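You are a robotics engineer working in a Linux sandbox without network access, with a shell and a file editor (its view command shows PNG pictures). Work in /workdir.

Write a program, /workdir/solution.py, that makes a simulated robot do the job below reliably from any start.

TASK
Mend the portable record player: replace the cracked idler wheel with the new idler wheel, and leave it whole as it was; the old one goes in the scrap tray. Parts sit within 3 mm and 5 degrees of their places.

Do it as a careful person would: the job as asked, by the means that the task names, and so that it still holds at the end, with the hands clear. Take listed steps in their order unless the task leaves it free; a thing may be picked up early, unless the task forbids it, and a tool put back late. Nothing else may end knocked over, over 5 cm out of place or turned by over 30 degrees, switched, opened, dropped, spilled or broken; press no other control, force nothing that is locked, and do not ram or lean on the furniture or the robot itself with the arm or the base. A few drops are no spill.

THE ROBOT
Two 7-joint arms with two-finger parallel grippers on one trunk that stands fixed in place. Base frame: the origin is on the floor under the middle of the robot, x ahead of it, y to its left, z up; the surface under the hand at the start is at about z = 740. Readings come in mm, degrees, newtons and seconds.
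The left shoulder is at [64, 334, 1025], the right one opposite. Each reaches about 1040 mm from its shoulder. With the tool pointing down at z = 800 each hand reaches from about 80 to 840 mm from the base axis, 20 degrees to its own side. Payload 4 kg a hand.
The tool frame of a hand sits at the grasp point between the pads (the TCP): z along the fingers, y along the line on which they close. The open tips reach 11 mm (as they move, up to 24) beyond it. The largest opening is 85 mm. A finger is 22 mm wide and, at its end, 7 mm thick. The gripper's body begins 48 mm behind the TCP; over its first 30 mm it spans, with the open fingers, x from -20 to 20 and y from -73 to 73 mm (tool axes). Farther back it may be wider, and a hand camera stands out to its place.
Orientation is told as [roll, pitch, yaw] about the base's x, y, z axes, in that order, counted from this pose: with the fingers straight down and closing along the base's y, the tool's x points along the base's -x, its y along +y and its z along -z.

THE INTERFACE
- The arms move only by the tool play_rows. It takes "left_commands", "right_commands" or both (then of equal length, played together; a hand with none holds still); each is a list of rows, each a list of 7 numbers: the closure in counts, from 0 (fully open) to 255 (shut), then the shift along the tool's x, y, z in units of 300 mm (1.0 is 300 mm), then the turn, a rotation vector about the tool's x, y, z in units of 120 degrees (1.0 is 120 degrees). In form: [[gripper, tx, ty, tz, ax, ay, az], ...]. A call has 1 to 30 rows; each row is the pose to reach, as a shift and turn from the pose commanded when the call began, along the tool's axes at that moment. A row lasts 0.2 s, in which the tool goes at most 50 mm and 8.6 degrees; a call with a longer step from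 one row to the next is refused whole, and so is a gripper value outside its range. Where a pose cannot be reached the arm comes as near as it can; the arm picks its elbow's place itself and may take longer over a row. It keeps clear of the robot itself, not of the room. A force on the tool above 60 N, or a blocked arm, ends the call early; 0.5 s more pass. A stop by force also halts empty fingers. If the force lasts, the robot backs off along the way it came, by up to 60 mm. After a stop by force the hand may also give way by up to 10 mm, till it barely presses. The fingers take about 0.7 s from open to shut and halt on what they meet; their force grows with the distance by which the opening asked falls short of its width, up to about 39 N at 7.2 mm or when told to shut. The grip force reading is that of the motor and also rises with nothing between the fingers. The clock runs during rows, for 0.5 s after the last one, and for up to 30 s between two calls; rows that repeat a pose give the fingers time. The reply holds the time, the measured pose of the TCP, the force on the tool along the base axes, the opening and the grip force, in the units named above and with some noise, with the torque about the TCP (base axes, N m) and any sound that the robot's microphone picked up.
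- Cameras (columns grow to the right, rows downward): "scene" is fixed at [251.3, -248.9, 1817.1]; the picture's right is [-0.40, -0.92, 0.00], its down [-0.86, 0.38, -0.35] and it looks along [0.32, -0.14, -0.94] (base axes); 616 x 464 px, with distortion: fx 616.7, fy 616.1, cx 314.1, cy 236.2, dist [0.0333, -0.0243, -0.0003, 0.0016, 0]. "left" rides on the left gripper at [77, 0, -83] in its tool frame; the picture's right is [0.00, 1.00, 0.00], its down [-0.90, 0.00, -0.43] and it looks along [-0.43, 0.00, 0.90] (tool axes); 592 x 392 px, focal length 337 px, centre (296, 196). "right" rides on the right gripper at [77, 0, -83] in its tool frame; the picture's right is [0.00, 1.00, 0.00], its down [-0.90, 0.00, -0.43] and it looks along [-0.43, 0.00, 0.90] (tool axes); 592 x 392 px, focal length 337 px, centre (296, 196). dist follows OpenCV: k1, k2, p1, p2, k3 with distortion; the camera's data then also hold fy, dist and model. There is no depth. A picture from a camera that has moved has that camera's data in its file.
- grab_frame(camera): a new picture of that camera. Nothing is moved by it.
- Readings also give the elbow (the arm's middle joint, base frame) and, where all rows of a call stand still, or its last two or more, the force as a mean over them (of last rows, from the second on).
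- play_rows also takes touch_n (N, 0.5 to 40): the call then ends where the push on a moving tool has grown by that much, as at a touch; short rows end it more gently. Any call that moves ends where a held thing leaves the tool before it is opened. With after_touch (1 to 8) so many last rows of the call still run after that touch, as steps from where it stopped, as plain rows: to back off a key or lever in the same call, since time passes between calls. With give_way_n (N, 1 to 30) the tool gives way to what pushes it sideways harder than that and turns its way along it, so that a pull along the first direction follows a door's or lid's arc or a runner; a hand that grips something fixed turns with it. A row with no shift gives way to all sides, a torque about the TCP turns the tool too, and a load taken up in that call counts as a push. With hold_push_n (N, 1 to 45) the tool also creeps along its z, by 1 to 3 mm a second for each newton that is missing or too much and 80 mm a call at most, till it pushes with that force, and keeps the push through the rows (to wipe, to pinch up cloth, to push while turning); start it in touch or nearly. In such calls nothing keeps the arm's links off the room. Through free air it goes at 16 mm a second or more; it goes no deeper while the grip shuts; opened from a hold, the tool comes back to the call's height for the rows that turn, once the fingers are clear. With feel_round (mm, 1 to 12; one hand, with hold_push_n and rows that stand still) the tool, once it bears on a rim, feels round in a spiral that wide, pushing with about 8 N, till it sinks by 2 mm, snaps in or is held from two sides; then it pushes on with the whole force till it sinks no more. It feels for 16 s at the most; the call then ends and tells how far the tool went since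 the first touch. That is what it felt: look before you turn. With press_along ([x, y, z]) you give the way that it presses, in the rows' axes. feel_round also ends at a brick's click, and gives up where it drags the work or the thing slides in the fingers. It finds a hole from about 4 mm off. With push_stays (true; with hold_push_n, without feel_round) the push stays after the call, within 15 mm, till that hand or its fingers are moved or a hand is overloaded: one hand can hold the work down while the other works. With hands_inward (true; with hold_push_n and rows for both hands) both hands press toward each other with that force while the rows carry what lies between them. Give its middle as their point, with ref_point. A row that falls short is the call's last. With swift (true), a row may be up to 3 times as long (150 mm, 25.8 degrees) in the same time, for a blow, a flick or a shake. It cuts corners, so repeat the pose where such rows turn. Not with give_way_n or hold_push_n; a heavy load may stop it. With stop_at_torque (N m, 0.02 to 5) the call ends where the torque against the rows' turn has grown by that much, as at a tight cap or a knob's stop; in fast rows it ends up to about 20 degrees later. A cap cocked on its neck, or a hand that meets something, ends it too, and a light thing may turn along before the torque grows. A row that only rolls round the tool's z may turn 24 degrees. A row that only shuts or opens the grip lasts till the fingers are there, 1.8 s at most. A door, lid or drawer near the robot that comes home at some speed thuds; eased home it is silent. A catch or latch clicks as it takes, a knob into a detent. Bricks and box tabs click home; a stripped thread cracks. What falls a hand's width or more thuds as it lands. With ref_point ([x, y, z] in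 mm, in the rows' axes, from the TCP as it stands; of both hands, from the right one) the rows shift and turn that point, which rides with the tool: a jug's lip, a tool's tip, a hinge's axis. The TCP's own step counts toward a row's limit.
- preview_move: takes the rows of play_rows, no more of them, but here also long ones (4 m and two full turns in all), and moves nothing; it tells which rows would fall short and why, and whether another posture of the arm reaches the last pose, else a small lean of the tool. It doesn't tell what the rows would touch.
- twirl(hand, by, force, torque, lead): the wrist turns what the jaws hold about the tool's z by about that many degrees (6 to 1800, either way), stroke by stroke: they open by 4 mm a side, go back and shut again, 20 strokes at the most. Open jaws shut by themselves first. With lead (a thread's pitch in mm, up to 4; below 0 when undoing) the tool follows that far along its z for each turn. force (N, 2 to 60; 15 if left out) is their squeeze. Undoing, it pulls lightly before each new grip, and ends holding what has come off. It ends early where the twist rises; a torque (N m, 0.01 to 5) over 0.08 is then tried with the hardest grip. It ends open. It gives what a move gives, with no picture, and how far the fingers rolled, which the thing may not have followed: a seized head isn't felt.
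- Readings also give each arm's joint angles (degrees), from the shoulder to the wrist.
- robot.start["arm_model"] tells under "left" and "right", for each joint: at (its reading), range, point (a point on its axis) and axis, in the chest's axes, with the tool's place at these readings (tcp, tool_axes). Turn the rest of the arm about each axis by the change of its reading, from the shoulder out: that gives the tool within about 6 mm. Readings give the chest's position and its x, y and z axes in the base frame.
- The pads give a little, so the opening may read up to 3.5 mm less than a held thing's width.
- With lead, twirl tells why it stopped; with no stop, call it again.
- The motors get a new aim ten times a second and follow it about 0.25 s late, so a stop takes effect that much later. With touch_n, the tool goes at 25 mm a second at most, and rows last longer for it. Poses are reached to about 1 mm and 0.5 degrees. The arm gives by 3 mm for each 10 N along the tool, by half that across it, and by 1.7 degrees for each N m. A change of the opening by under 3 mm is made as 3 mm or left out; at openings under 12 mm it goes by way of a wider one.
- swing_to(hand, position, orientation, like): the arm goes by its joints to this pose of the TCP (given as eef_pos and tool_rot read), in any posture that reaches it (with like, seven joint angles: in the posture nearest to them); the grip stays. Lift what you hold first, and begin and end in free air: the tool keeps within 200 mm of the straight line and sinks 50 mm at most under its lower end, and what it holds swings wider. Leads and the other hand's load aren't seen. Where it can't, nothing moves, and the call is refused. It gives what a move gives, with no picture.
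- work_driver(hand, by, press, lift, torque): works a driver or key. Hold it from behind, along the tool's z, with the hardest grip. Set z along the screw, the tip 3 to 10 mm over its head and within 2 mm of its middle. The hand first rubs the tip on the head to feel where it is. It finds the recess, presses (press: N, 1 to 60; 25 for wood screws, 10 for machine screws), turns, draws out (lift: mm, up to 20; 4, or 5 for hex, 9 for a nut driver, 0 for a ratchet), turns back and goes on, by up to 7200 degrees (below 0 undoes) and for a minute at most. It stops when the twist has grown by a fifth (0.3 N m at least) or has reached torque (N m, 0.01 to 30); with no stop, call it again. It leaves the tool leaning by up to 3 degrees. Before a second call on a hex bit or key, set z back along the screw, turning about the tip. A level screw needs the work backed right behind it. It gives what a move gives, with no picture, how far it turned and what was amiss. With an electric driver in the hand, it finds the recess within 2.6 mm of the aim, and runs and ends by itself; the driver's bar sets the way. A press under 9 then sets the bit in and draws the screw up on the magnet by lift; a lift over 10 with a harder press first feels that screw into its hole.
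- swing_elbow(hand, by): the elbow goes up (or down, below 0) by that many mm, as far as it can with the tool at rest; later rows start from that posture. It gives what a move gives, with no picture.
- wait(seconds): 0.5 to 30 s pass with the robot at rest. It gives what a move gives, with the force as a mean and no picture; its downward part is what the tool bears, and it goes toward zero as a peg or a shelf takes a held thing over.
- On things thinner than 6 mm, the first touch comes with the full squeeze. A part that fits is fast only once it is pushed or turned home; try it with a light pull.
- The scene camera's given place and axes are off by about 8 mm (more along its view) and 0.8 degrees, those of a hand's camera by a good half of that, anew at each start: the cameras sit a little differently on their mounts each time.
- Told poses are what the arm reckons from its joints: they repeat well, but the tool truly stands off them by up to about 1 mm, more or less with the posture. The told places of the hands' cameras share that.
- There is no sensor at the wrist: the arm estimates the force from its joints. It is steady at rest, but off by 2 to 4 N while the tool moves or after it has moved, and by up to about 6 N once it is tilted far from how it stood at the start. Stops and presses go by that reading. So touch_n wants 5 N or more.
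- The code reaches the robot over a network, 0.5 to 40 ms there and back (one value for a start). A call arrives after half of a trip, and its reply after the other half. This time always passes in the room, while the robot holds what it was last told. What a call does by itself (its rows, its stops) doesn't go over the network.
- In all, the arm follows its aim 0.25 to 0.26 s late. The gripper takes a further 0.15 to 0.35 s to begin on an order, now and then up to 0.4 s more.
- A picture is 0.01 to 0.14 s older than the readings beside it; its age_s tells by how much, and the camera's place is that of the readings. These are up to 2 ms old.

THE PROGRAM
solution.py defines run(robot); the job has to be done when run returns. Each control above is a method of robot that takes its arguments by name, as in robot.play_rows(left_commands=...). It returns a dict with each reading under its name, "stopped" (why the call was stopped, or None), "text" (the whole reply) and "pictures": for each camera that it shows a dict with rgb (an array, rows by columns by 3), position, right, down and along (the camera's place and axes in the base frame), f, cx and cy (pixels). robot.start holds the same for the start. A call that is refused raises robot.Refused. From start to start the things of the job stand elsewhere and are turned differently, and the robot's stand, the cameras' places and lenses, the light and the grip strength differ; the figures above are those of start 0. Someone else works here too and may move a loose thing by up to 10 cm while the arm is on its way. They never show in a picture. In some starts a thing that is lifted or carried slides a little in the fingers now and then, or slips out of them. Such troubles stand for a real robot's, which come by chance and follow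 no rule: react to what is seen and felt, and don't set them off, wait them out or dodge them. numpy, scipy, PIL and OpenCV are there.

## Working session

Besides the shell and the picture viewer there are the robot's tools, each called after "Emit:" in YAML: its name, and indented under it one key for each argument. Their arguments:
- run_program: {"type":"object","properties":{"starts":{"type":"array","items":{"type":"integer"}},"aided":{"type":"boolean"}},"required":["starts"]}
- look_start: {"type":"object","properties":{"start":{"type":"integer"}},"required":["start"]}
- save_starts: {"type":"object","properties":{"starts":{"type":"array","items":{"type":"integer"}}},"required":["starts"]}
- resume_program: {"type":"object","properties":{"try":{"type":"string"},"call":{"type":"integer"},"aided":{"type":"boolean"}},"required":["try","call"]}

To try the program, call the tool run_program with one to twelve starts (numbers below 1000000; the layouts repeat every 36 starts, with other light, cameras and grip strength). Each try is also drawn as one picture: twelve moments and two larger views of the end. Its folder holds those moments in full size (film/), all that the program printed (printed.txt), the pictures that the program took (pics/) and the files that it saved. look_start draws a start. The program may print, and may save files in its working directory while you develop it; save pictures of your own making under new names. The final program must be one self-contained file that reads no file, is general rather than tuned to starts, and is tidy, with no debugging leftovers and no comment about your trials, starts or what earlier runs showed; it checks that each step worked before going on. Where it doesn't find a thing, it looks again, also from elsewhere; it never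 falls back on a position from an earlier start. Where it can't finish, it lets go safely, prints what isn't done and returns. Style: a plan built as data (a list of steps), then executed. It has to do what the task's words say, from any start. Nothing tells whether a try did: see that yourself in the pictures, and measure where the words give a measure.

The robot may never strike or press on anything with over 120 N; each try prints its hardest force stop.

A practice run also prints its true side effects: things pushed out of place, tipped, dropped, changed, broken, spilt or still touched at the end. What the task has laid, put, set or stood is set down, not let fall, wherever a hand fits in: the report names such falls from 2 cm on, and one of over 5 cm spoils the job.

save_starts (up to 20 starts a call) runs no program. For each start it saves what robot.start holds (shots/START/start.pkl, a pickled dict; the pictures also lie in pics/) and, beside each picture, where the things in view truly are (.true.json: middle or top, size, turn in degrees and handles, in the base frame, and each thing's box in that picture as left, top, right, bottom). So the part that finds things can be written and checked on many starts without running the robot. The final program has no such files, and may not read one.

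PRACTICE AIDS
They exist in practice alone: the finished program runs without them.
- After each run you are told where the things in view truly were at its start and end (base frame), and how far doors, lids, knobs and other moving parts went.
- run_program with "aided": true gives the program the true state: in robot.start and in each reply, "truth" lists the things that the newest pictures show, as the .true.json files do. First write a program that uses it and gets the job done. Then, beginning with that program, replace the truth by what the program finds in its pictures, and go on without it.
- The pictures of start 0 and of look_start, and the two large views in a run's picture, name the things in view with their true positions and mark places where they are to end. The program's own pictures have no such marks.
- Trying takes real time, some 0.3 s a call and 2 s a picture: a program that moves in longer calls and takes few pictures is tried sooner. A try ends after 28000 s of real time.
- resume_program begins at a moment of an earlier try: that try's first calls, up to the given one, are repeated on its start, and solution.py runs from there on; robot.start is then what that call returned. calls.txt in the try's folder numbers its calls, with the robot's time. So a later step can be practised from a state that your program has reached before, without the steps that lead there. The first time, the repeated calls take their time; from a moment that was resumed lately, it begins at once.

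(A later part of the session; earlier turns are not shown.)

View /tmp/a.png

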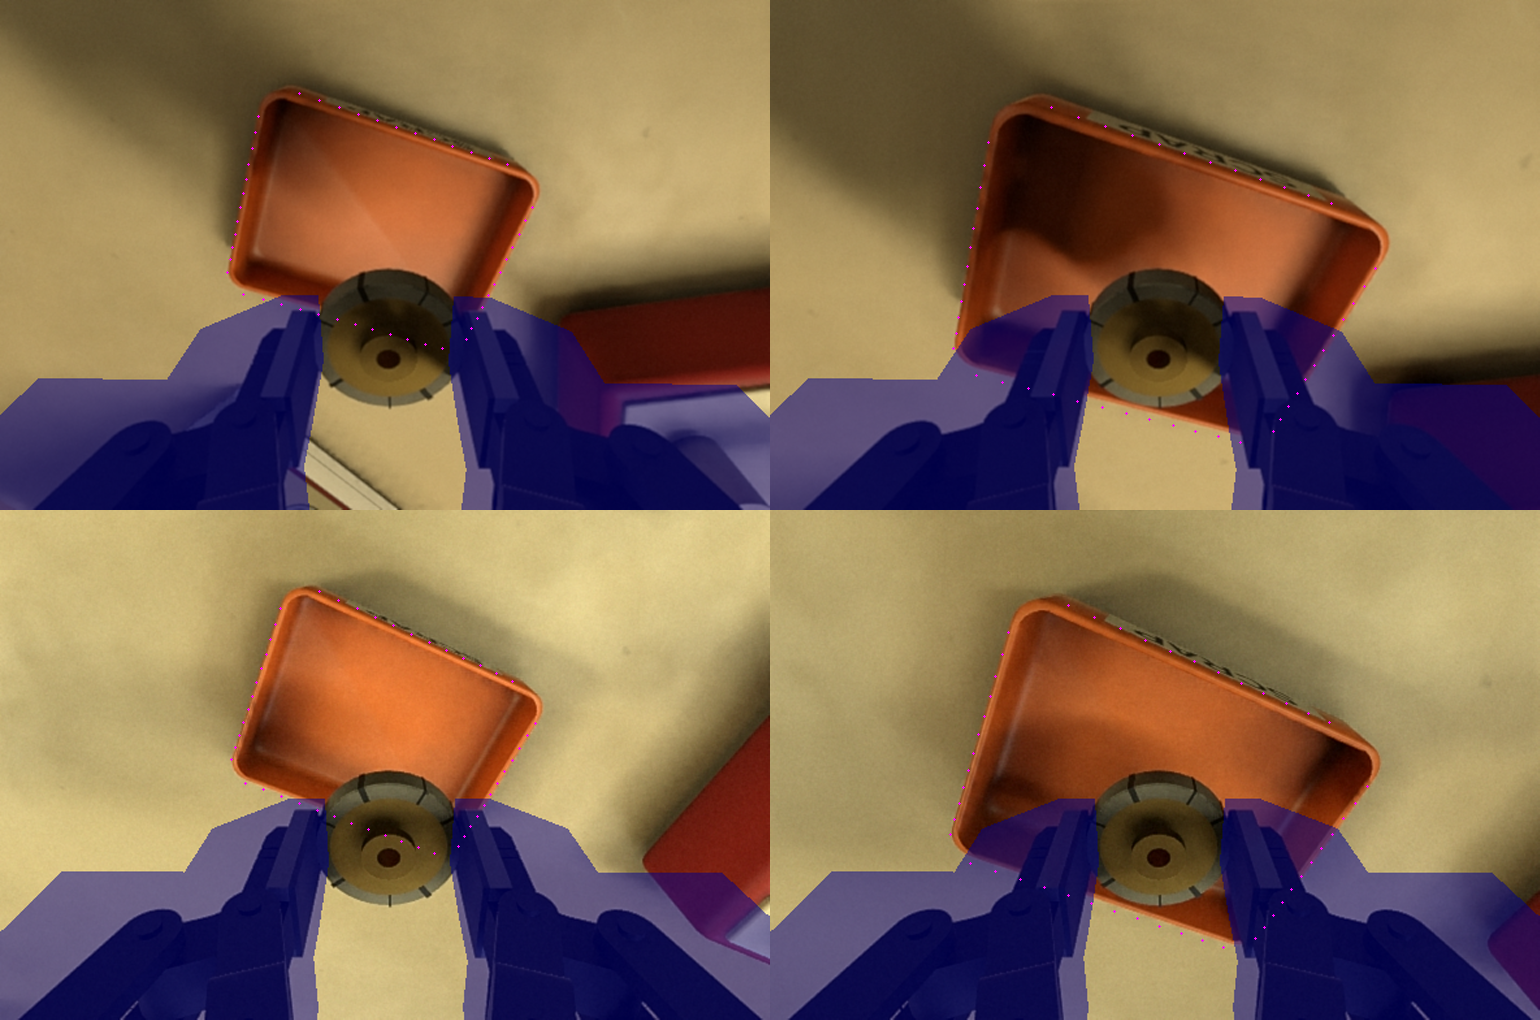

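Emit:
run_program:
  starts: [0,1,3,5,6,7,8,9,10,11,12,13]
  aided: true

```text
start 0: the program ran to its end; ended at 390 s after 191 calls; force stops 0; side effects: none; picture: runs/013_start0/film.png
truly, at the start (base frame, mm): portable record player middle [500.0, -496.0, 801.0], turned -107.0 degrees; new idler wheel middle [558.0, -260.0, 746.0], turned -90.0 degrees; silver platter middle [517.0, -459.0, 835.0], turned -107.0 degrees; spindle cap middle [517.0, -459.0, 861.0], turned -107.0 degrees; idler scrap top [632.0, -795.0, 744.0], turned -52.0 degrees
truly, at the end (base frame, mm): portable record player middle [500.0, -496.0, 801.0], turned -107.0 degrees; new idler wheel middle [467.0, -486.0, 825.0], turned -77.0 degrees; silver platter middle [517.0, -460.0, 835.0], turned -103.0 degrees; spindle cap middle [517.0, -459.0, 861.0], turned -138.0 degrees; cracked idler wheel middle [635.0, -792.0, 750.0], turned -156.0 degrees; idler scrap top [632.0, -795.0, 744.0], turned -52.0 degrees; leaflet middle [902.0, -452.0, 873.0], turned -90.0 degrees
fit the new wheel: the new wheel isn't where it was
  ! stopped in row 6 (right hand): the held thing left the tool; the commanded pose is now the measured one []
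put the platter back: the arm was stopped: stopped in row 6 (right hand): the held thing left the tool; the commanded pose is now the measured one
  ! stopped in row 6 (right hand): the held thing left the tool; the commanded pose is now the measured one ['heard: thud']
put the platter back: the arm was stopped: stopped in row 6 (right hand): the held thing left the tool; the commanded pose is now the measured one
The player is mended and whole; the old wheel is in the scrap tray.

start 1: the program ran to its end; ended at 291 s after 140 calls; force stops 0; side effects: none; picture: runs/013_start1/film.png
truly, at the start (base frame, mm): portable record player middle [559.0, -484.0, 801.0], turned -118.0 degrees; new idler wheel middle [634.0, -217.0, 746.0], turned 16.0 degrees; silver platter middle [582.0, -451.0, 835.0], turned -118.0 degrees; spindle cap middle [582.0, -451.0, 861.0], turned -118.0 degrees; idler scrap top [618.0, -836.0, 744.0], turned -60.0 degrees; spares carton middle [915.0, -20.0, 795.0], turned -86.0 degrees
truly, at the end (base frame, mm): portable record player middle [558.0, -484.0, 801.0], turned -118.0 degrees; new idler wheel middle [528.0, -467.0, 825.0], turned 11.0 degrees; silver platter middle [581.0, -451.0, 835.0], turned -113.0 degrees; spindle cap middle [581.0, -450.0, 861.0], turned -130.0 degrees; cracked idler wheel middle [618.0, -832.0, 750.0], turned -156.0 degrees; idler scrap top [618.0, -836.0, 744.0], turned -60.0 degrees; leaflet middle [890.0, -436.0, 873.0], turned -96.0 degrees
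  slid old wheel [ 4.   0.  -1.8] 0.3
  slid platter [ 0.1 -0.1  3. ] 0.1
The player is mended and whole; the old wheel is in the scrap tray.

start 3: the program ran to its end; ended at 325 s after 159 calls; force stops 0; side effects: none; picture: runs/013_start3/film.png
truly, at the start (base frame, mm): portable record player middle [627.0, -427.0, 801.0], turned -120.0 degrees; new idler wheel middle [672.0, -118.0, 746.0], turned 19.0 degrees; silver platter middle [651.0, -394.0, 835.0], turned -120.0 degrees; spindle cap middle [651.0, -394.0, 861.0], turned -120.0 degrees; idler scrap top [616.0, -761.0, 744.0], turned -100.0 degrees
truly, at the end (base frame, mm): portable record player middle [627.0, -427.0, 801.0], turned -120.0 degrees; new idler wheel middle [597.0, -409.0, 825.0], turned 14.0 degrees; silver platter middle [651.0, -395.0, 835.0], turned -115.0 degrees; spindle cap middle [651.0, -394.0, 861.0], turned -121.0 degrees; cracked idler wheel middle [617.0, -763.0, 750.0], turned -147.0 degrees; idler scrap top [617.0, -762.0, 744.0], turned -100.0 degrees; leaflet middle [912.0, -485.0, 873.0], turned -90.0 degrees
  ! stopped in row 4 (right hand): the held thing left the tool; the commanded pose is now the measured one []
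lift the platter off and lay it aside: the arm was stopped: stopped in row 4 (right hand): the held thing left the tool; the commanded pose is now the measured one
  slid platter [ 0.1 -0.1  4.7] 0.1
The player is mended and whole; the old wheel is in the scrap tray.

start 5: the program ran to its end; ended at 285 s after 140 calls; force stops 0; side effects: none; picture: runs/013_start5/film.png
truly, at the start (base frame, mm): portable record player middle [619.0, -524.0, 801.0], turned -48.0 degrees; new idler wheel middle [670.0, -122.0, 746.0], turned -86.0 degrees; silver platter middle [595.0, -491.0, 835.0], turned -48.0 degrees; spindle cap middle [595.0, -491.0, 861.0], turned -48.0 degrees; idler scrap top [672.0, -855.0, 744.0], turned -102.0 degrees
truly, at the end (base frame, mm): portable record player middle [618.0, -524.0, 801.0], turned -48.0 degrees; new idler wheel middle [593.0, -548.0, 825.0], turned -88.0 degrees; silver platter middle [595.0, -491.0, 835.0], turned -47.0 degrees; spindle cap middle [595.0, -491.0, 861.0], turned -58.0 degrees; cracked idler wheel middle [673.0, -856.0, 750.0], turned -39.0 degrees; leaflet middle [953.0, -417.0, 873.0], turned -89.0 degrees
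  slid cap [ 0.5 -0.1 -0. ] 0.0
The player is mended and whole; the old wheel is in the scrap tray.

start 6: the program ran to its end; ended at 394 s after 190 calls; force stops 0; side effects: none; picture: runs/013_start6/film.png
truly, at the start (base frame, mm): portable record player middle [493.0, -328.0, 801.0], turned -91.0 degrees; new idler wheel middle [762.0, -211.0, 746.0], turned 93.0 degrees; silver platter middle [498.0, -288.0, 835.0], turned -91.0 degrees; spindle cap middle [498.0, -288.0, 861.0], turned -91.0 degrees; idler scrap top [539.0, -727.0, 744.0], turned -67.0 degrees; leaflet middle [784.0, -500.0, 873.0], turned -100.0 degrees; scrap tray middle [539.0, -727.0, 755.0], turned -67.0 degrees
truly, at the end (base frame, mm): portable record player middle [492.0, -328.0, 801.0], turned -90.0 degrees; new idler wheel middle [458.0, -328.0, 825.0], turned -113.0 degrees; silver platter middle [498.0, -287.0, 835.0], turned -90.0 degrees; spindle cap middle [498.0, -288.0, 861.0], turned -92.0 degrees; cracked idler wheel middle [542.0, -728.0, 750.0], turned -115.0 degrees; idler scrap top [539.0, -727.0, 744.0], turned -67.0 degrees; leaflet middle [784.0, -500.0, 873.0], turned -100.0 degrees
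put the old wheel in the scrap tray: the tray has moved
put the old wheel in the scrap tray: the tray has moved
put the old wheel in the scrap tray: the tray has moved
fit the new wheel: the new wheel sits askew in the hand and has to be taken afresh
The player is mended and whole; the old wheel is in the scrap tray.

start 7: the program ran to its end; ended at 731 s after 229 calls; force stops 0; side effects: none; picture: runs/013_start7/film.png
truly, at the start (base frame, mm): portable record player middle [508.0, -380.0, 801.0], turned -75.0 degrees; new idler wheel middle [571.0, -135.0, 746.0], turned 115.0 degrees; silver platter middle [502.0, -340.0, 835.0], turned -75.0 degrees; spindle cap middle [502.0, -340.0, 861.0], turned -75.0 degrees; idler scrap top [625.0, -816.0, 744.0], turned -69.0 degrees; scrap tray middle [625.0, -816.0, 755.0], turned -69.0 degrees; spares carton middle [865.0, -20.0, 795.0], turned -86.0 degrees; leaflet middle [817.0, -483.0, 873.0], turned -91.0 degrees
truly, at the end (base frame, mm): portable record player middle [508.0, -380.0, 801.0], turned -75.0 degrees; new idler wheel middle [474.0, -389.0, 825.0], turned 110.0 degrees; silver platter middle [502.0, -341.0, 835.0], turned -75.0 degrees; spindle cap middle [431.0, -146.0, 748.0], turned -13.0 degrees; cracked idler wheel middle [626.0, -816.0, 750.0], turned 1.0 degrees; idler scrap top [625.0, -816.0, 744.0], turned -69.0 degrees
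  slid new wheel [ 1.5  0.  -3.2] 0.4
put the cap back: the cap isn't where it was
  ! stopped in row 15 (right hand): the held thing left the tool; the commanded pose is now the measured one ['heard: thud']
put the cap back: the arm was stopped: stopped in row 15 (right hand): the held thing left the tool; the commanded pose is now the measured one
put the cap back: the cap didn't go down on the spindle
put the cap back: the cap didn't go down on the spindle
put the cap back: the cap didn't go down on the spindle
put the cap back: the cap didn't go down on the spindle
put the cap back: the cap didn't go down on the spindle
put the cap back: the cap didn't go down on the spindle
Not done: put the cap back; press the cap home; check the player and withdraw

start 8: the program ran to its end; ended at 283 s after 138 calls; force stops 0; side effects: none; picture: runs/013_start8/film.png
truly, at the start (base frame, mm): portable record player middle [597.0, -290.0, 801.0], turned -147.0 degrees; new idler wheel middle [697.0, -49.0, 746.0], turned -86.0 degrees; silver platter middle [634.0, -272.0, 835.0], turned -147.0 degrees; spindle cap middle [634.0, -272.0, 861.0], turned -147.0 degrees; idler scrap top [746.0, -660.0, 744.0], turned -101.0 degrees
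truly, at the end (base frame, mm): portable record player middle [597.0, -290.0, 801.0], turned -147.0 degrees; new idler wheel middle [578.0, -260.0, 825.0], turned -103.0 degrees; silver platter middle [633.0, -272.0, 835.0], turned -146.0 degrees; spindle cap middle [634.0, -272.0, 861.0], turned -149.0 degrees; cracked idler wheel middle [752.0, -662.0, 750.0], turned -148.0 degrees; idler scrap top [746.0, -660.0, 744.0], turned -101.0 degrees; leaflet middle [941.0, -342.0, 873.0], turned -95.0 degrees
The player is mended and whole; the old wheel is in the scrap tray.

start 9: the program ran to its end; ended at 324 s after 156 calls; force stops 0; side effects: none; picture: runs/013_start9/film.png
truly, at the start (base frame, mm): portable record player middle [559.0, -557.0, 801.0], turned -65.0 degrees; new idler wheel middle [661.0, -201.0, 746.0], turned -123.0 degrees; silver platter middle [547.0, -519.0, 835.0], turned -65.0 degrees; spindle cap middle [547.0, -519.0, 861.0], turned -65.0 degrees; idler scrap top [564.0, -825.0, 744.0], turned -87.0 degrees
truly, at the end (base frame, mm): portable record player middle [560.0, -557.0, 801.0], turned -65.0 degrees; new idler wheel middle [528.0, -572.0, 825.0], turned -125.0 degrees; silver platter middle [547.0, -519.0, 835.0], turned -63.0 degrees; spindle cap middle [547.0, -519.0, 861.0], turned -1.0 degrees; cracked idler wheel middle [564.0, -826.0, 750.0], turned -20.0 degrees; idler scrap top [564.0, -825.0, 744.0], turned -87.0 degrees; leaflet middle [856.0, -518.0, 873.0], turned -91.0 degrees; scrap tray middle [564.0, -825.0, 755.0], turned -87.0 degrees
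  ! stopped in row 3 (right hand): it sank and bears again, or is held from two sides; the commanded pose is now the measure ['the right tool went since the first touch: [-0.4, 0.2, -11.8]']
put the cap back: the cap isn't where it was
The player is mended and whole; the old wheel is in the scrap tray.

start 10: the program ran to its end; ended at 297 s after 142 calls; force stops 0; side effects: none; picture: runs/013_start10/film.png
truly, at the start (base frame, mm): portable record player middle [604.0, -506.0, 801.0], turned -136.0 degrees; new idler wheel middle [571.0, -206.0, 746.0], turned 64.0 degrees; silver platter middle [636.0, -482.0, 835.0], turned -136.0 degrees; spindle cap middle [636.0, -482.0, 861.0], turned -136.0 degrees; idler scrap top [679.0, -801.0, 744.0], turned -128.0 degrees; scrap tray middle [679.0, -801.0, 755.0], turned -128.0 degrees
truly, at the end (base frame, mm): portable record player middle [603.0, -506.0, 801.0], turned -135.0 degrees; new idler wheel middle [578.0, -481.0, 825.0], turned 54.0 degrees; silver platter middle [636.0, -482.0, 835.0], turned -131.0 degrees; spindle cap middle [635.0, -482.0, 861.0], turned -147.0 degrees; cracked idler wheel middle [678.0, -802.0, 750.0], turned -39.0 degrees; idler scrap top [679.0, -801.0, 744.0], turned -128.0 degrees; leaflet middle [934.0, -452.0, 873.0], turned -82.0 degrees; scrap tray middle [679.0, -801.0, 755.0], turned -128.0 degrees
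  slid cap [-0.7 -0.   0. ] 0.0
The player is mended and whole; the old wheel is in the scrap tray.

start 11: the program ran to its end; ended at 286 s after 142 calls; force stops 0; side effects: none; picture: runs/013_start11/film.png
truly, at the start (base frame, mm): portable record player middle [513.0, -500.0, 801.0], turned -97.0 degrees; new idler wheel middle [661.0, -162.0, 746.0], turned 10.0 degrees; silver platter middle [524.0, -461.0, 835.0], turned -97.0 degrees; spindle cap middle [524.0, -461.0, 861.0], turned -97.0 degrees; idler scrap top [541.0, -801.0, 744.0], turned -115.0 degrees
truly, at the end (base frame, mm): portable record player middle [513.0, -500.0, 801.0], turned -97.0 degrees; new idler wheel middle [479.0, -496.0, 825.0], turned 42.0 degrees; silver platter middle [524.0, -461.0, 835.0], turned -97.0 degrees; spindle cap middle [523.0, -461.0, 861.0], turned -98.0 degrees; cracked idler wheel middle [541.0, -802.0, 750.0], turned -40.0 degrees; idler scrap top [541.0, -802.0, 744.0], turned -115.0 degrees; leaflet middle [788.0, -549.0, 873.0], turned -85.0 degrees; scrap tray middle [541.0, -802.0, 755.0], turned -115.0 degrees
The player is mended and whole; the old wheel is in the scrap tray.

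start 12: the program ran to its end; ended at 308 s after 148 calls; force stops 0; side effects: none; picture: runs/013_start12/film.png
truly, at the start (base frame, mm): portable record player middle [575.0, -265.0, 801.0], turned -81.0 degrees; new idler wheel middle [596.0, 26.0, 746.0], turned 88.0 degrees; silver platter middle [574.0, -224.0, 835.0], turned -81.0 degrees; spindle cap middle [574.0, -224.0, 861.0], turned -81.0 degrees; idler scrap top [633.0, -764.0, 744.0], turned -126.0 degrees
truly, at the end (base frame, mm): portable record player middle [575.0, -265.0, 801.0], turned -81.0 degrees; new idler wheel middle [541.0, -270.0, 825.0], turned 87.0 degrees; silver platter middle [573.0, -225.0, 835.0], turned -81.0 degrees; spindle cap middle [574.0, -224.0, 861.0], turned -61.0 degrees; cracked idler wheel middle [633.0, -765.0, 750.0], turned -50.0 degrees; idler scrap top [633.0, -765.0, 744.0], turned -126.0 degrees; leaflet middle [862.0, -416.0, 873.0], turned -98.0 degrees
put the old wheel in the scrap tray: the tray has moved
The player is mended and whole; the old wheel is in the scrap tray.

start 13: the program ran to its end; ended at 289 s after 139 calls; force stops 0; side effects: none; picture: runs/013_start13/film.png
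truly, at the start (base frame, mm): portable record player middle [567.0, -352.0, 801.0], turned -105.0 degrees; new idler wheel middle [707.0, -131.0, 746.0], turned 2.0 degrees; silver platter middle [582.0, -314.0, 835.0], turned -105.0 degrees; spindle cap middle [582.0, -314.0, 861.0], turned -105.0 degrees; idler scrap top [726.0, -717.0, 744.0], turned -108.0 degrees; scrap tray middle [726.0, -717.0, 755.0], turned -108.0 degrees
truly, at the end (base frame, mm): portable record player middle [567.0, -352.0, 801.0], turned -105.0 degrees; new idler wheel middle [533.0, -343.0, 825.0], turned 144.0 degrees; silver platter middle [583.0, -314.0, 835.0], turned -104.0 degrees; spindle cap middle [583.0, -314.0, 861.0], turned -106.0 degrees; cracked idler wheel middle [726.0, -717.0, 750.0], turned -49.0 degrees; leaflet middle [853.0, -370.0, 873.0], turned -86.0 degrees
The player is mended and whole; the old wheel is in the scrap tray.
```

```bash
cd /workdir; sed -n '/bring cap player/,$p' runs/013_start7/log.txt | cut -c1-210 | head -110
```

```text
  > bring cap player
  > take cap
  > untwist
      play 251.1 15  [ 672.1 -195.6  841.1] 88 w 41.3 F [1.1, 0.4, -0.4] J [ 19  54  15  60 -13  67 -97]  
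  > follow cap
      look 38 [ 672.1 -195.6  841.1] 
     cap [ 672.5 -195.8  739.4] 1.0  [672.0, -196.0, 748.0]
      play 254.3 13 {'touch_n': 9} [ 672.  -196.1  790.9] 88 w 41.0 F [0.4, -1.2, 0.7] J [ 19  57  15  63 -14  62 -96]  
  > follow cap
      look 39 [ 672.  -196.1  790.9] 
  X follow the cap isn't where it was
     cap [ 672.5 -195.8  739.4] 1.0 lost [668.0, -102.0, 748.0]
  X take the cap isn't where it was
  X bring the cap isn't where it was
  > recover
      play 257.3 12  [ 671.8 -195.7  935.3] 88 w 41.3 F [-0.1, 0.7, -0.4] J [ 18  49  16  52 -12  80 -98]  
  > untwist
  > bring cap player
  > search cap
      play 258.9 5  [ 670.9 -195.4 1039.3] 88 w 85.0 F [0.5, 1.3, -1.0] J [  17   48   16   35  -12   98 -100]  
      play 261.6 11  [ 673.2 -177.2 1039.4] 38 w 85.0 F [-0.8, 0.4, -1.9] J [  20   50   24   31  -18  101 -150]  
      look 40 [ 673.2 -177.2 1039.4] 
      play 265.8 18  [ 639.2 -165.6 1039.2] 138 w 85.0 F [0.2, 0.0, 0.4] J [ 18  43   7  44  -5  93 -56]  
      look 41 [ 639.2 -165.6 1039.2] 
      play 269.9 18  [ 648.6 -234.1 1039.1] 238 w 85.0 F [0.2, 3.0, -0.8] J [  4  43 -12  45   8  92  44]  
      look 42 [ 648.6 -234.1 1039.1] 
  > pick_out cap [ 672.5 -195.8  739.4] 240
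     cap [ 667.6 -102.3  739.4] 1.0  [668.0, -102.0, 748.0]
  > take cap
  > untwist
      play 278.9 25  [ 667.4 -101.6  841.4] 96 w 41.3 F [1.2, 0.5, -0.5] J [ 26  57  15  53 -13  71 -98]  
  > follow cap
      look 43 [ 667.4 -101.6  841.4] 
     cap [ 667.5 -102.1  739.4] 1.0  [668.0, -102.0, 748.0]
      play 282.2 13 {'touch_n': 9} [ 667.6 -102.   791.4] 96 w 41.0 F [1.9, 0.7, -0.6] J [ 26  60  14  56 -14  66 -97]  
  > follow cap
      look 44 [ 667.6 -102.   791.4] 
     cap [ 667.6 -102.1  739.4] 1.0  [668.0, -102.0, 748.0]
      play 284.2 7 {'touch_n': 9} [ 667.9 -102.6  766.2] 96 w 41.3 F [0.5, 0.0, 1.0] J [ 26  62  15  57 -14  63 -97]  
      play 285.5 2  [ 667.9 -102.6  766.4] 96 w 21.1 F [0.6, 0.0, 1.1] J [ 26  62  15  57 -14  63 -97]  
      look 45 [ 667.9 -102.6  766.4] 
      play 287.7 8  [ 667.8 -102.2  801.3] 96 w 21.1 F [0.5, 1.4, -2.6] J [ 26  60  15  55 -14  66 -97]  
     hold [-0.6  0.  27. ] 1.0
  > put_on_player cap
      play 291.1 26  [ 502.1 -144.3  935.6] 95 w 0.0 F [1.7, 0.1, -0.1] J [ 34  29  17  90  -9  62 -99] stopped in row 15 (right hand): the held thing left the tool; the commanded pose is now the measured one [
  X put_on_player the arm was stopped: stopped in row 15 (right hand): the held thing left the tool; the commanded pose is now the measured one
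  X bring the arm was stopped: stopped in row 15 (right hand): the held thing left the tool; the commanded pose is now the measured one
  > recover
      play 292.0 2  [ 501.9 -144.   935.7] 95 w 0.0 F [2.0, 1.2, -0.4] J [ 34  29  17  90  -9  63 -99]  
      play 293.5 2  [ 501.9 -144.   935.7] 95 w 30.8 F [2.1, 1.3, -0.3] J [ 34  29  17  90  -9  63 -99]  
      play 294.7 3  [ 501.9 -144.   935.7] 95 w 30.8 F [2.0, 1.2, -0.4] J [ 34  29  17  90  -9  63 -99]  
  > untwist
  > bring cap player
  > search cap
      play 296.2 5  [ 501.2 -144.8 1039.3] 95 w 85.0 F [1.3, 0.4, -1.3] J [  34   24   18   78   -7   80 -101]  
      play 298.9 11  [ 532.4 -110.  1038.8] 48 w 85.0 F [-0.3, 0.2, -0.8] J [  40   31   28   68  -14   84 -146]  
      look 46 [ 532.4 -110.  1038.8] 
      play 303.1 18  [ 463.2 -119.8 1040.1] 148 w 85.0 F [-0.4, 1.4, -0.3] J [ 32  21   6  82  -2  78 -57]  
      look 47 [ 463.2 -119.8 1040.1] 
      play 307.3 18  [ 485.3 -185.3 1039.5] 248 w 85.0 F [0.1, 0.4, -0.3] J [ 10  20 -12  83   4  77  46]  
      look 48 [ 485.3 -185.3 1039.5] 
  > pick_out cap [ 501.7 -143.5  908.7] 240
     cap [ 491.  -187.4  739.4] 0.99  [491.0, -187.0, 748.0]
  > take cap
  > untwist
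      play 314.0 10  [ 490.5 -187.1  841.1] 274 w 41.0 F [1.3, 0.5, 0.5] J [  8  35 -15 102  12  45  65]  
  > follow cap
      look 49 [ 490.5 -187.1  841.1] 
     cap [ 490.9 -188.2  739.4] 0.95  [491.0, -187.0, 748.0]
      play 317.2 13 {'touch_n': 9} [ 491.2 -188.5  790.8] 274 w 41.0 F [0.4, -0.3, 2.2] J [  9  40 -13 103  14  38  64]  
  > follow cap
      look 50 [ 491.2 -188.5  790.8] 
     cap [ 490.8 -188.7  739.4] 0.74  [491.0, -187.0, 748.0]
      play 319.2 7 {'touch_n': 9} [ 490.8 -188.6  766.9] 274 w 41.0 F [0.3, -0.4, 1.3] J [ 10  43 -12 105  15  34  63]  
      play 320.8 2  [ 490.8 -188.6  766.9] 274 w 21.8 F [0.3, -0.4, 1.2] J [ 10  43 -12 105  15  34  63]  
      look 51 [ 490.8 -188.6  766.9] 
      play 322.9 8  [ 490.5 -188.5  801.6] 274 w 21.8 F [-0.1, 0.9, -1.4] J [ 10  39 -12 104  12  39  65]  
     hold [-0.6 -0.3 27.5] 0.65
  > put_on_player cap
      play 329.1 28  [ 501.1 -327.4  934.5] 111 w 21.8 F [-0.1, 1.8, -0.3] J [ 17  25  24  98 -11  59 -59]  
      play 330.6 5  [ 501.  -341.4  921.1] 95 w 21.8 F [-0.7, 0.2, 0.5] J [ 18  26  27  99 -14  57 -70]  
      look 52 [ 501.  -341.4  921.1] held err [-0.3 -2.2  0.9] tilt 180/0.3
  > check_hold
      play 332.2 5 {'touch_n': 9} [ 501.8 -340.5  903. ] 95 w 21.8 F [1.8, 0.6, 0.6] J [ 18  28  28 100 -15  55 -69]  
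      play 334.1 7 {'touch_n': 9} [ 501.6 -340.7  893.8] 95 w 21.8 F [0.2, 0.7, 0.8] J [ 18  29  28 101 -16  54 -68]  
      play 336.1 15 {'touch_n': 8} [ 501.2 -340.1  890.1] 95 w 21.8 F [0.5, -0.4, 2.6] J [ 18  29  28 102 -16  53 -68] stopped in row 7 (right hand): the force on t 
      play 353.3 3 {'hold_push_n': 10, 'feel_round': 4} [ 501.  -339.6  890.1] 96 w 21.8 F [-1.0, -2.1, 9.6] J [ 18  29  27 102 -16  53 -68]  ['the right tool went since the first touch: [-0.3, 0.6, 0.0]']
      play 354.9 13 {'touch_n': 10} [ 500.7 -338.   889.8] 95 w 21.8 F [-1.1, -0.7, 0.2] J [ 18  29  27 102 -16  52 -68] stopped in row 5 (right hand): the force on t 
      play 372.0 3 {'hold_push_n': 10, 'feel_round': 4} [ 500.6 -337.   890.1] 96 w 21.8 F [-1.1, -1.8, 8.4] J [ 18  29  27 102 -16  53 -68]  ['the right tool went since the first touch: [-0.3, 0.9, 0.0]']
      play 374.2 17 {'touch_n': 20} [ 500.5 -335.7  889.9] 96 w 21.8 F [0.5, 0.8, 2.2] J [ 18  29  27 102 -16  53 -68] stopped in row 8 (right hand): the force on t 
      play 391.5 3 {'hold_push_n': 10, 'feel_round': 4} [ 499.4 -335.3  889.9] 96 w 21.4 F [-0.3, -2.0, 8.8] J [ 18  29  27 102 -16  52 -68]  ['the right tool went since the first touch: [-0.7, 0.5, 0.0]']
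  X put_on_player the cap didn't go down on the spindle
  X bring the cap didn't go down on the spindle
  > recover
      play 392.5 2  [ 499.4 -335.1  889.9] 96 w 21.4 F [0.3, -1.6, 9.1] J [ 18  29  27 102 -16  52 -68]  
      play 394.0 5  [ 498.5 -333.9  929.9] 95 w 21.4 F [0.1, -0.1, -0.6] J [ 19  26  28  99 -14  59 -71]  
  > untwist
  > bring cap player
  > put_on_player cap
      play 395.6 5  [ 501.8 -340.9  921.3] 95 w 21.4 F [1.2, 0.5, 0.3] J [ 18  27  28  99 -14  58 -70]  
      look 53 [ 501.8 -340.9  921.3] held err [-0.1 -1.6  0.7] tilt 179/0.3
  > check_hold
      play 397.1 5 {'touch_n': 9} [ 501.8 -340.9  902.1] 95 w 21.4 F [1.0, 0.4, 0.5] J [ 18  28  27 101 -15  55 -69]  
      play 398.9 6 {'touch_n': 9} [ 501.5 -340.4  893.9] 95 w 21.4 F [1.1, 1.8, -0.6] J [ 17  29  27 101 -16  54 -68]  
      play 400.8 15 {'touch_n': 8} [ 501.  -339.6  889.8] 95 w 21.4 F [0.0, 0.0, 1.6] J [ 17  29  27 102 -16  53 -68] stopped in row 7 (right hand): the force on t 
      play 417.9 3 {'hold_push_n': 10, 'feel_round': 4} [ 502.4 -338.9  890.1] 96 w 21.4 F [-3.6, -0.5, 8.5] J [ 16  29  26 102 -16  53 -68]  ['the right tool went since the first touch: [1.3, 0.8, 0.0]']
      play 419.5 13 {'touch_n': 10} [ 502.5 -338.7  890.1] 96 w 21.4 F [-1.2, 0.0, 1.0] J [ 16  29  26 102 -16  53 -68] stopped in row 5 (right hand): the force on t 
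      play 436.6 3 {'hold_push_n': 10, 'feel_round': 4} [ 503.5 -337.2  890.1] 96 w 21.4 F [-0.8, 0.2, 7.3] J [ 17  29  26 101 -16  53 -68]  ['the right tool went since the first touch: [0.8, 1.2, 0.0]']
      play 438.9 17 {'touch_n': 20} [ 503.7 -337.7  890. ] 96 w 21.4 F [0.3, 0.7, 0.6] J [ 17  29  26 101 -16  53 -68] stopped in row 9 (right hand): the force on t 
      play 455.9 3 {'hold_push_n': 10, 'feel_round': 4} [ 504.  -336.4  889.8] 94 w 21.4 F [-2.3, -1.1, 7.8] J [ 17  30  26 101 -16  53 -69]  ['the right tool went since the first touch: [0.7, 1.4, 0.0]']
```

```bash
cd /workdir && sed -n '/bring platter player/,/bring cap player/p' runs/013_start0/log.txt | cut -c1-230 | grep -v untwist | head -110
```

```text
  > bring platter player
  > take platter
      play 252.3 19  [510.5 -79.7 863.2] 64 w 57.4 F [1.5, 0.6, 2.0] J [  42   39   21   88  -16   56 -131]  
  > follow platter
      look 38 [510.5 -79.7 863.2] 
     platter [508.6 -79.9 739.4] 1.0  [509.0, -80.0, 757.0]
      play 255.5 13 {'touch_n': 9} [508.6 -80.5 810.6] 65 w 57.4 F [-0.6, 0.1, 0.5] J [  41   43   20   91  -18   48 -129]  
  > follow platter
      look 39 [508.6 -80.5 810.6] 
     platter [508.3 -79.7 739.4] 0.95  [509.0, -80.0, 757.0]
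      play 257.4 7 {'touch_n': 9} [508.8 -79.6 787. ] 65 w 57.4 F [-0.3, -0.9, 0.9] J [  41   46   19   92  -19   46 -129]  
      play 259.4 2  [508.5 -79.6 786.7] 65 w 37.2 F [-0.4, -1.4, 1.1] J [  41   46   19   92  -19   46 -129]  
      look 40 [508.5 -79.6 786.7] 
      play 261.0 8  [508.7 -79.3 821.5] 65 w 24.8 F [0.5, 0.2, -0.9] J [  42   42   21   91  -18   50 -130] stopped in row 6 (right hand): the held thing left the tool; the commanded pose is now the measured one 
  X take the arm was stopped: stopped in row 6 (right hand): the held thing left the tool; the commanded pose is now the measured one
  X bring the arm was stopped: stopped in row 6 (right hand): the held thing left the tool; the commanded pose is now the measured one
  > recover
      play 261.9 2  [508.7 -79.2 821.5] 65 w 0.0 F [0.0, 0.3, -1.3] J [  42   42   21   91  -18   50 -130]  
      play 263.4 2  [508.6 -79.3 821.4] 65 w 47.1 F [-0.1, 0.4, -1.3] J [  42   42   21   91  -18   50 -130]  
      play 265.9 10  [509.  -79.  934.7] 65 w 47.1 F [-0.8, 0.9, -0.2] J [  44   34   24   83  -14   66 -133]  
  > bring platter player
  > search platter
      play 267.4 5  [ 508.1  -79.4 1039.4] 65 w 85.2 F [-0.1, 0.8, -2.0] J [  44   30   25   70  -12   83 -135]  
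      play 269.1 6  [ 534.4  -42.6 1038.5] 55 w 85.2 F [0.5, -0.3, 0.5] J [  44   36   27   60  -15   87 -146]  
      look 41 [ 534.4  -42.6 1038.5] 
      play 273.2 18  [ 468.2  -60.  1039.7] 155 w 85.2 F [1.1, -0.9, -0.9] J [ 36  25   4  75  -2  80 -57]  
      look 42 [ 468.2  -60.  1039.7] 
      play 277.4 18  [ 496.4 -122.3 1040.5] 255 w 85.2 F [-0.2, 0.2, 0.3] J [ 16  26 -16  76   7  80  44]  
      look 43 [ 496.4 -122.3 1040.5] 
  > pick_out platter [508.5 -79.4 774.2] 240
     platter [508.1 -82.  739.4] 0.88  [508.0, -83.0, 757.0]
  > take platter
      play 284.7 23  [506.1 -88.7 950. ] 94 w 57.4 F [0.5, 1.4, 0.8] J [  40   32   20   83  -12   67 -105]  
      play 286.8 8  [508.3 -82.6 861.2] 65 w 57.4 F [0.3, -0.9, 1.2] J [  44   39   25   89  -19   56 -129]  
  > follow platter
      look 44 [508.3 -82.6 861.2] 
     platter [508.  -82.8 739.4] 0.99  [508.0, -83.0, 757.0]
      play 290.0 13 {'touch_n': 9} [508.  -82.9 811.5] 64 w 57.4 F [-0.9, -0.3, 1.4] J [  43   44   24   92  -21   49 -127]  
  > follow platter
      look 45 [508.  -82.9 811.5] 
     platter [507.9 -82.5 739.4] 0.96  [508.0, -83.0, 757.0]
      play 292.0 7 {'touch_n': 9} [507.5 -82.  786.4] 65 w 57.4 F [-0.6, -0.7, 2.3] J [  42   46   22   93  -22   46 -126]  
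      play 293.3 2  [507.8 -82.3 786.5] 65 w 37.2 F [-0.8, -0.6, 2.4] J [  42   46   22   93  -22   46 -126]  
      look 46 [507.8 -82.3 786.5] 
      play 295.4 8  [507.6 -81.9 821. ] 65 w 37.2 F [0.7, 0.3, -4.6] J [  43   43   24   91  -21   50 -127]  
     hold [ 0.2  0.2 47.1] 0.98
  > put_on_player platter
      play 297.1 24  [507.9 -94.4 935.2] 65 w 0.0 F [-0.4, -0.5, 0.3] J [  44   33   27   85  -16   66 -129] stopped in row 6 (right hand): the held thing left the tool; the commanded pose is now the measured one ['heard: thud']
  X put_on_player the arm was stopped: stopped in row 6 (right hand): the held thing left the tool; the commanded pose is now the measured one
  X bring the arm was stopped: stopped in row 6 (right hand): the held thing left the tool; the commanded pose is now the measured one
  > recover
      play 298.0 2  [508.  -94.7 935.2] 65 w 0.0 F [-0.2, -1.0, -0.2] J [  44   33   28   85  -16   66 -129]  
      play 299.7 2  [508.  -94.7 935.1] 65 w 47.7 F [-0.1, -0.8, -0.3] J [  44   33   28   85  -16   66 -129]  
      play 300.8 3  [508.  -94.7 935.1] 65 w 47.7 F [-0.3, -0.7, -0.3] J [  44   33   28   85  -16   66 -129]  
  > bring platter player
  > search platter
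      play 302.3 5  [ 507.8  -94.7 1040.1] 65 w 85.2 F [-0.5, 0.1, 0.0] J [  44   29   29   72  -14   82 -132]  
      play 304.0 6  [ 534.9  -58.7 1038.7] 53 w 85.2 F [-0.1, 0.2, -0.6] J [  45   35   31   62  -17   87 -145]  
      look 47 [ 534.9  -58.7 1038.7] 
      play 308.1 18  [ 467.6  -74.  1039.7] 153 w 85.2 F [-0.4, -0.2, 0.8] J [ 37  24   8  77  -4  79 -56]  
      look 48 [ 467.6  -74.  1039.7] 
      play 312.2 18  [ 495.3 -138.  1039.5] 253 w 85.2 F [1.0, 0.4, 0.7] J [ 16  24 -12  78   5  78  45]  
      look 49 [ 495.3 -138.  1039.5] 
  > pick_out platter [507.8 -94.8 888.1] 240
     platter [509.5 -84.7 739.4] 0.9  [509.0, -85.0, 757.0]
  > take platter
      play 320.1 23  [506.7 -93.1 950.1] 93 w 57.4 F [-1.4, -1.3, 0.8] J [  42   32   24   83  -14   68 -103]  
      play 322.2 8  [509.4 -85.3 861.4] 64 w 57.4 F [-1.1, 0.9, 0.8] J [  46   40   29   89  -22   57 -126]  
  > follow platter
      look 50 [509.4 -85.3 861.4] 
     platter [509.4 -84.9 739.4] 0.97  [509.0, -85.0, 757.0]
      play 325.4 13 {'touch_n': 9} [509.9 -85.2 811.6] 64 w 57.4 F [0.1, -1.3, 0.1] J [  45   44   27   92  -24   50 -124]  
  > follow platter
      look 51 [509.9 -85.2 811.6] 
     platter [509.2 -84.9 739.4] 0.95  [509.0, -85.0, 757.0]
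      play 327.4 7 {'touch_n': 9} [508.9 -85.  785.9] 64 w 57.4 F [0.2, -0.5, 1.9] J [  44   46   26   93  -26   47 -123]  
      play 329.2 2  [508.6 -85.2 785.7] 64 w 36.9 F [0.6, -0.3, 1.0] J [  44   46   26   93  -26   47 -124]  
      look 52 [508.6 -85.2 785.7] 
      play 331.3 8  [508.9 -84.6 820.9] 64 w 36.9 F [-0.5, -1.7, -6.0] J [  45   43   28   91  -24   51 -125]  
     hold [-0.3  0.2 46.3] 0.97
  > put_on_player platter
      play 336.6 24  [ 516.  -460.6  922. ] 62 w 36.9 F [0.4, 0.8, -2.7] J [  6  32  34  93 -20  62 -84]  
      look 53 [ 516.  -460.6  922. ] held err [-0.   0.2  0.3] tilt 0/0.3
  > check_hold
      play 338.3 5 {'touch_n': 9} [ 518.5 -459.4  904.5] 63 w 36.9 F [-0.5, -0.2, -2.3] J [  5  33  33  94 -20  59 -83]  
      play 340.2 7 {'touch_n': 9} [ 517.2 -460.5  895.1] 63 w 36.9 F [-0.8, 1.3, -2.9] J [  6  34  33  95 -20  58 -83]  
      play 345.7 26 {'touch_n': 8} [ 516.7 -460.2  863.7] 63 w 36.9 F [0.5, -0.8, -0.4] J [  5  36  32  97 -22  53 -81] stopped in row 25 (right hand): the force on  
  > release 817.4
      play 346.8 2  [ 516.7 -460.2  863.8] 63 w 47.7 F [0.9, -1.1, 1.4] J [  5  36  32  97 -22  53 -81]  
      play 348.9 8  [ 517.1 -460.1  903.6] 63 w 47.7 F [-0.1, 0.1, -1.1] J [  6  33  34  94 -20  59 -83]  
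  > follow platter
      look 54 [ 517.1 -460.1  903.6] 
     platter [ 517.1 -460.1  817.4] 0.9  [517.0, -460.0, 835.0]
  > bring cap player
```

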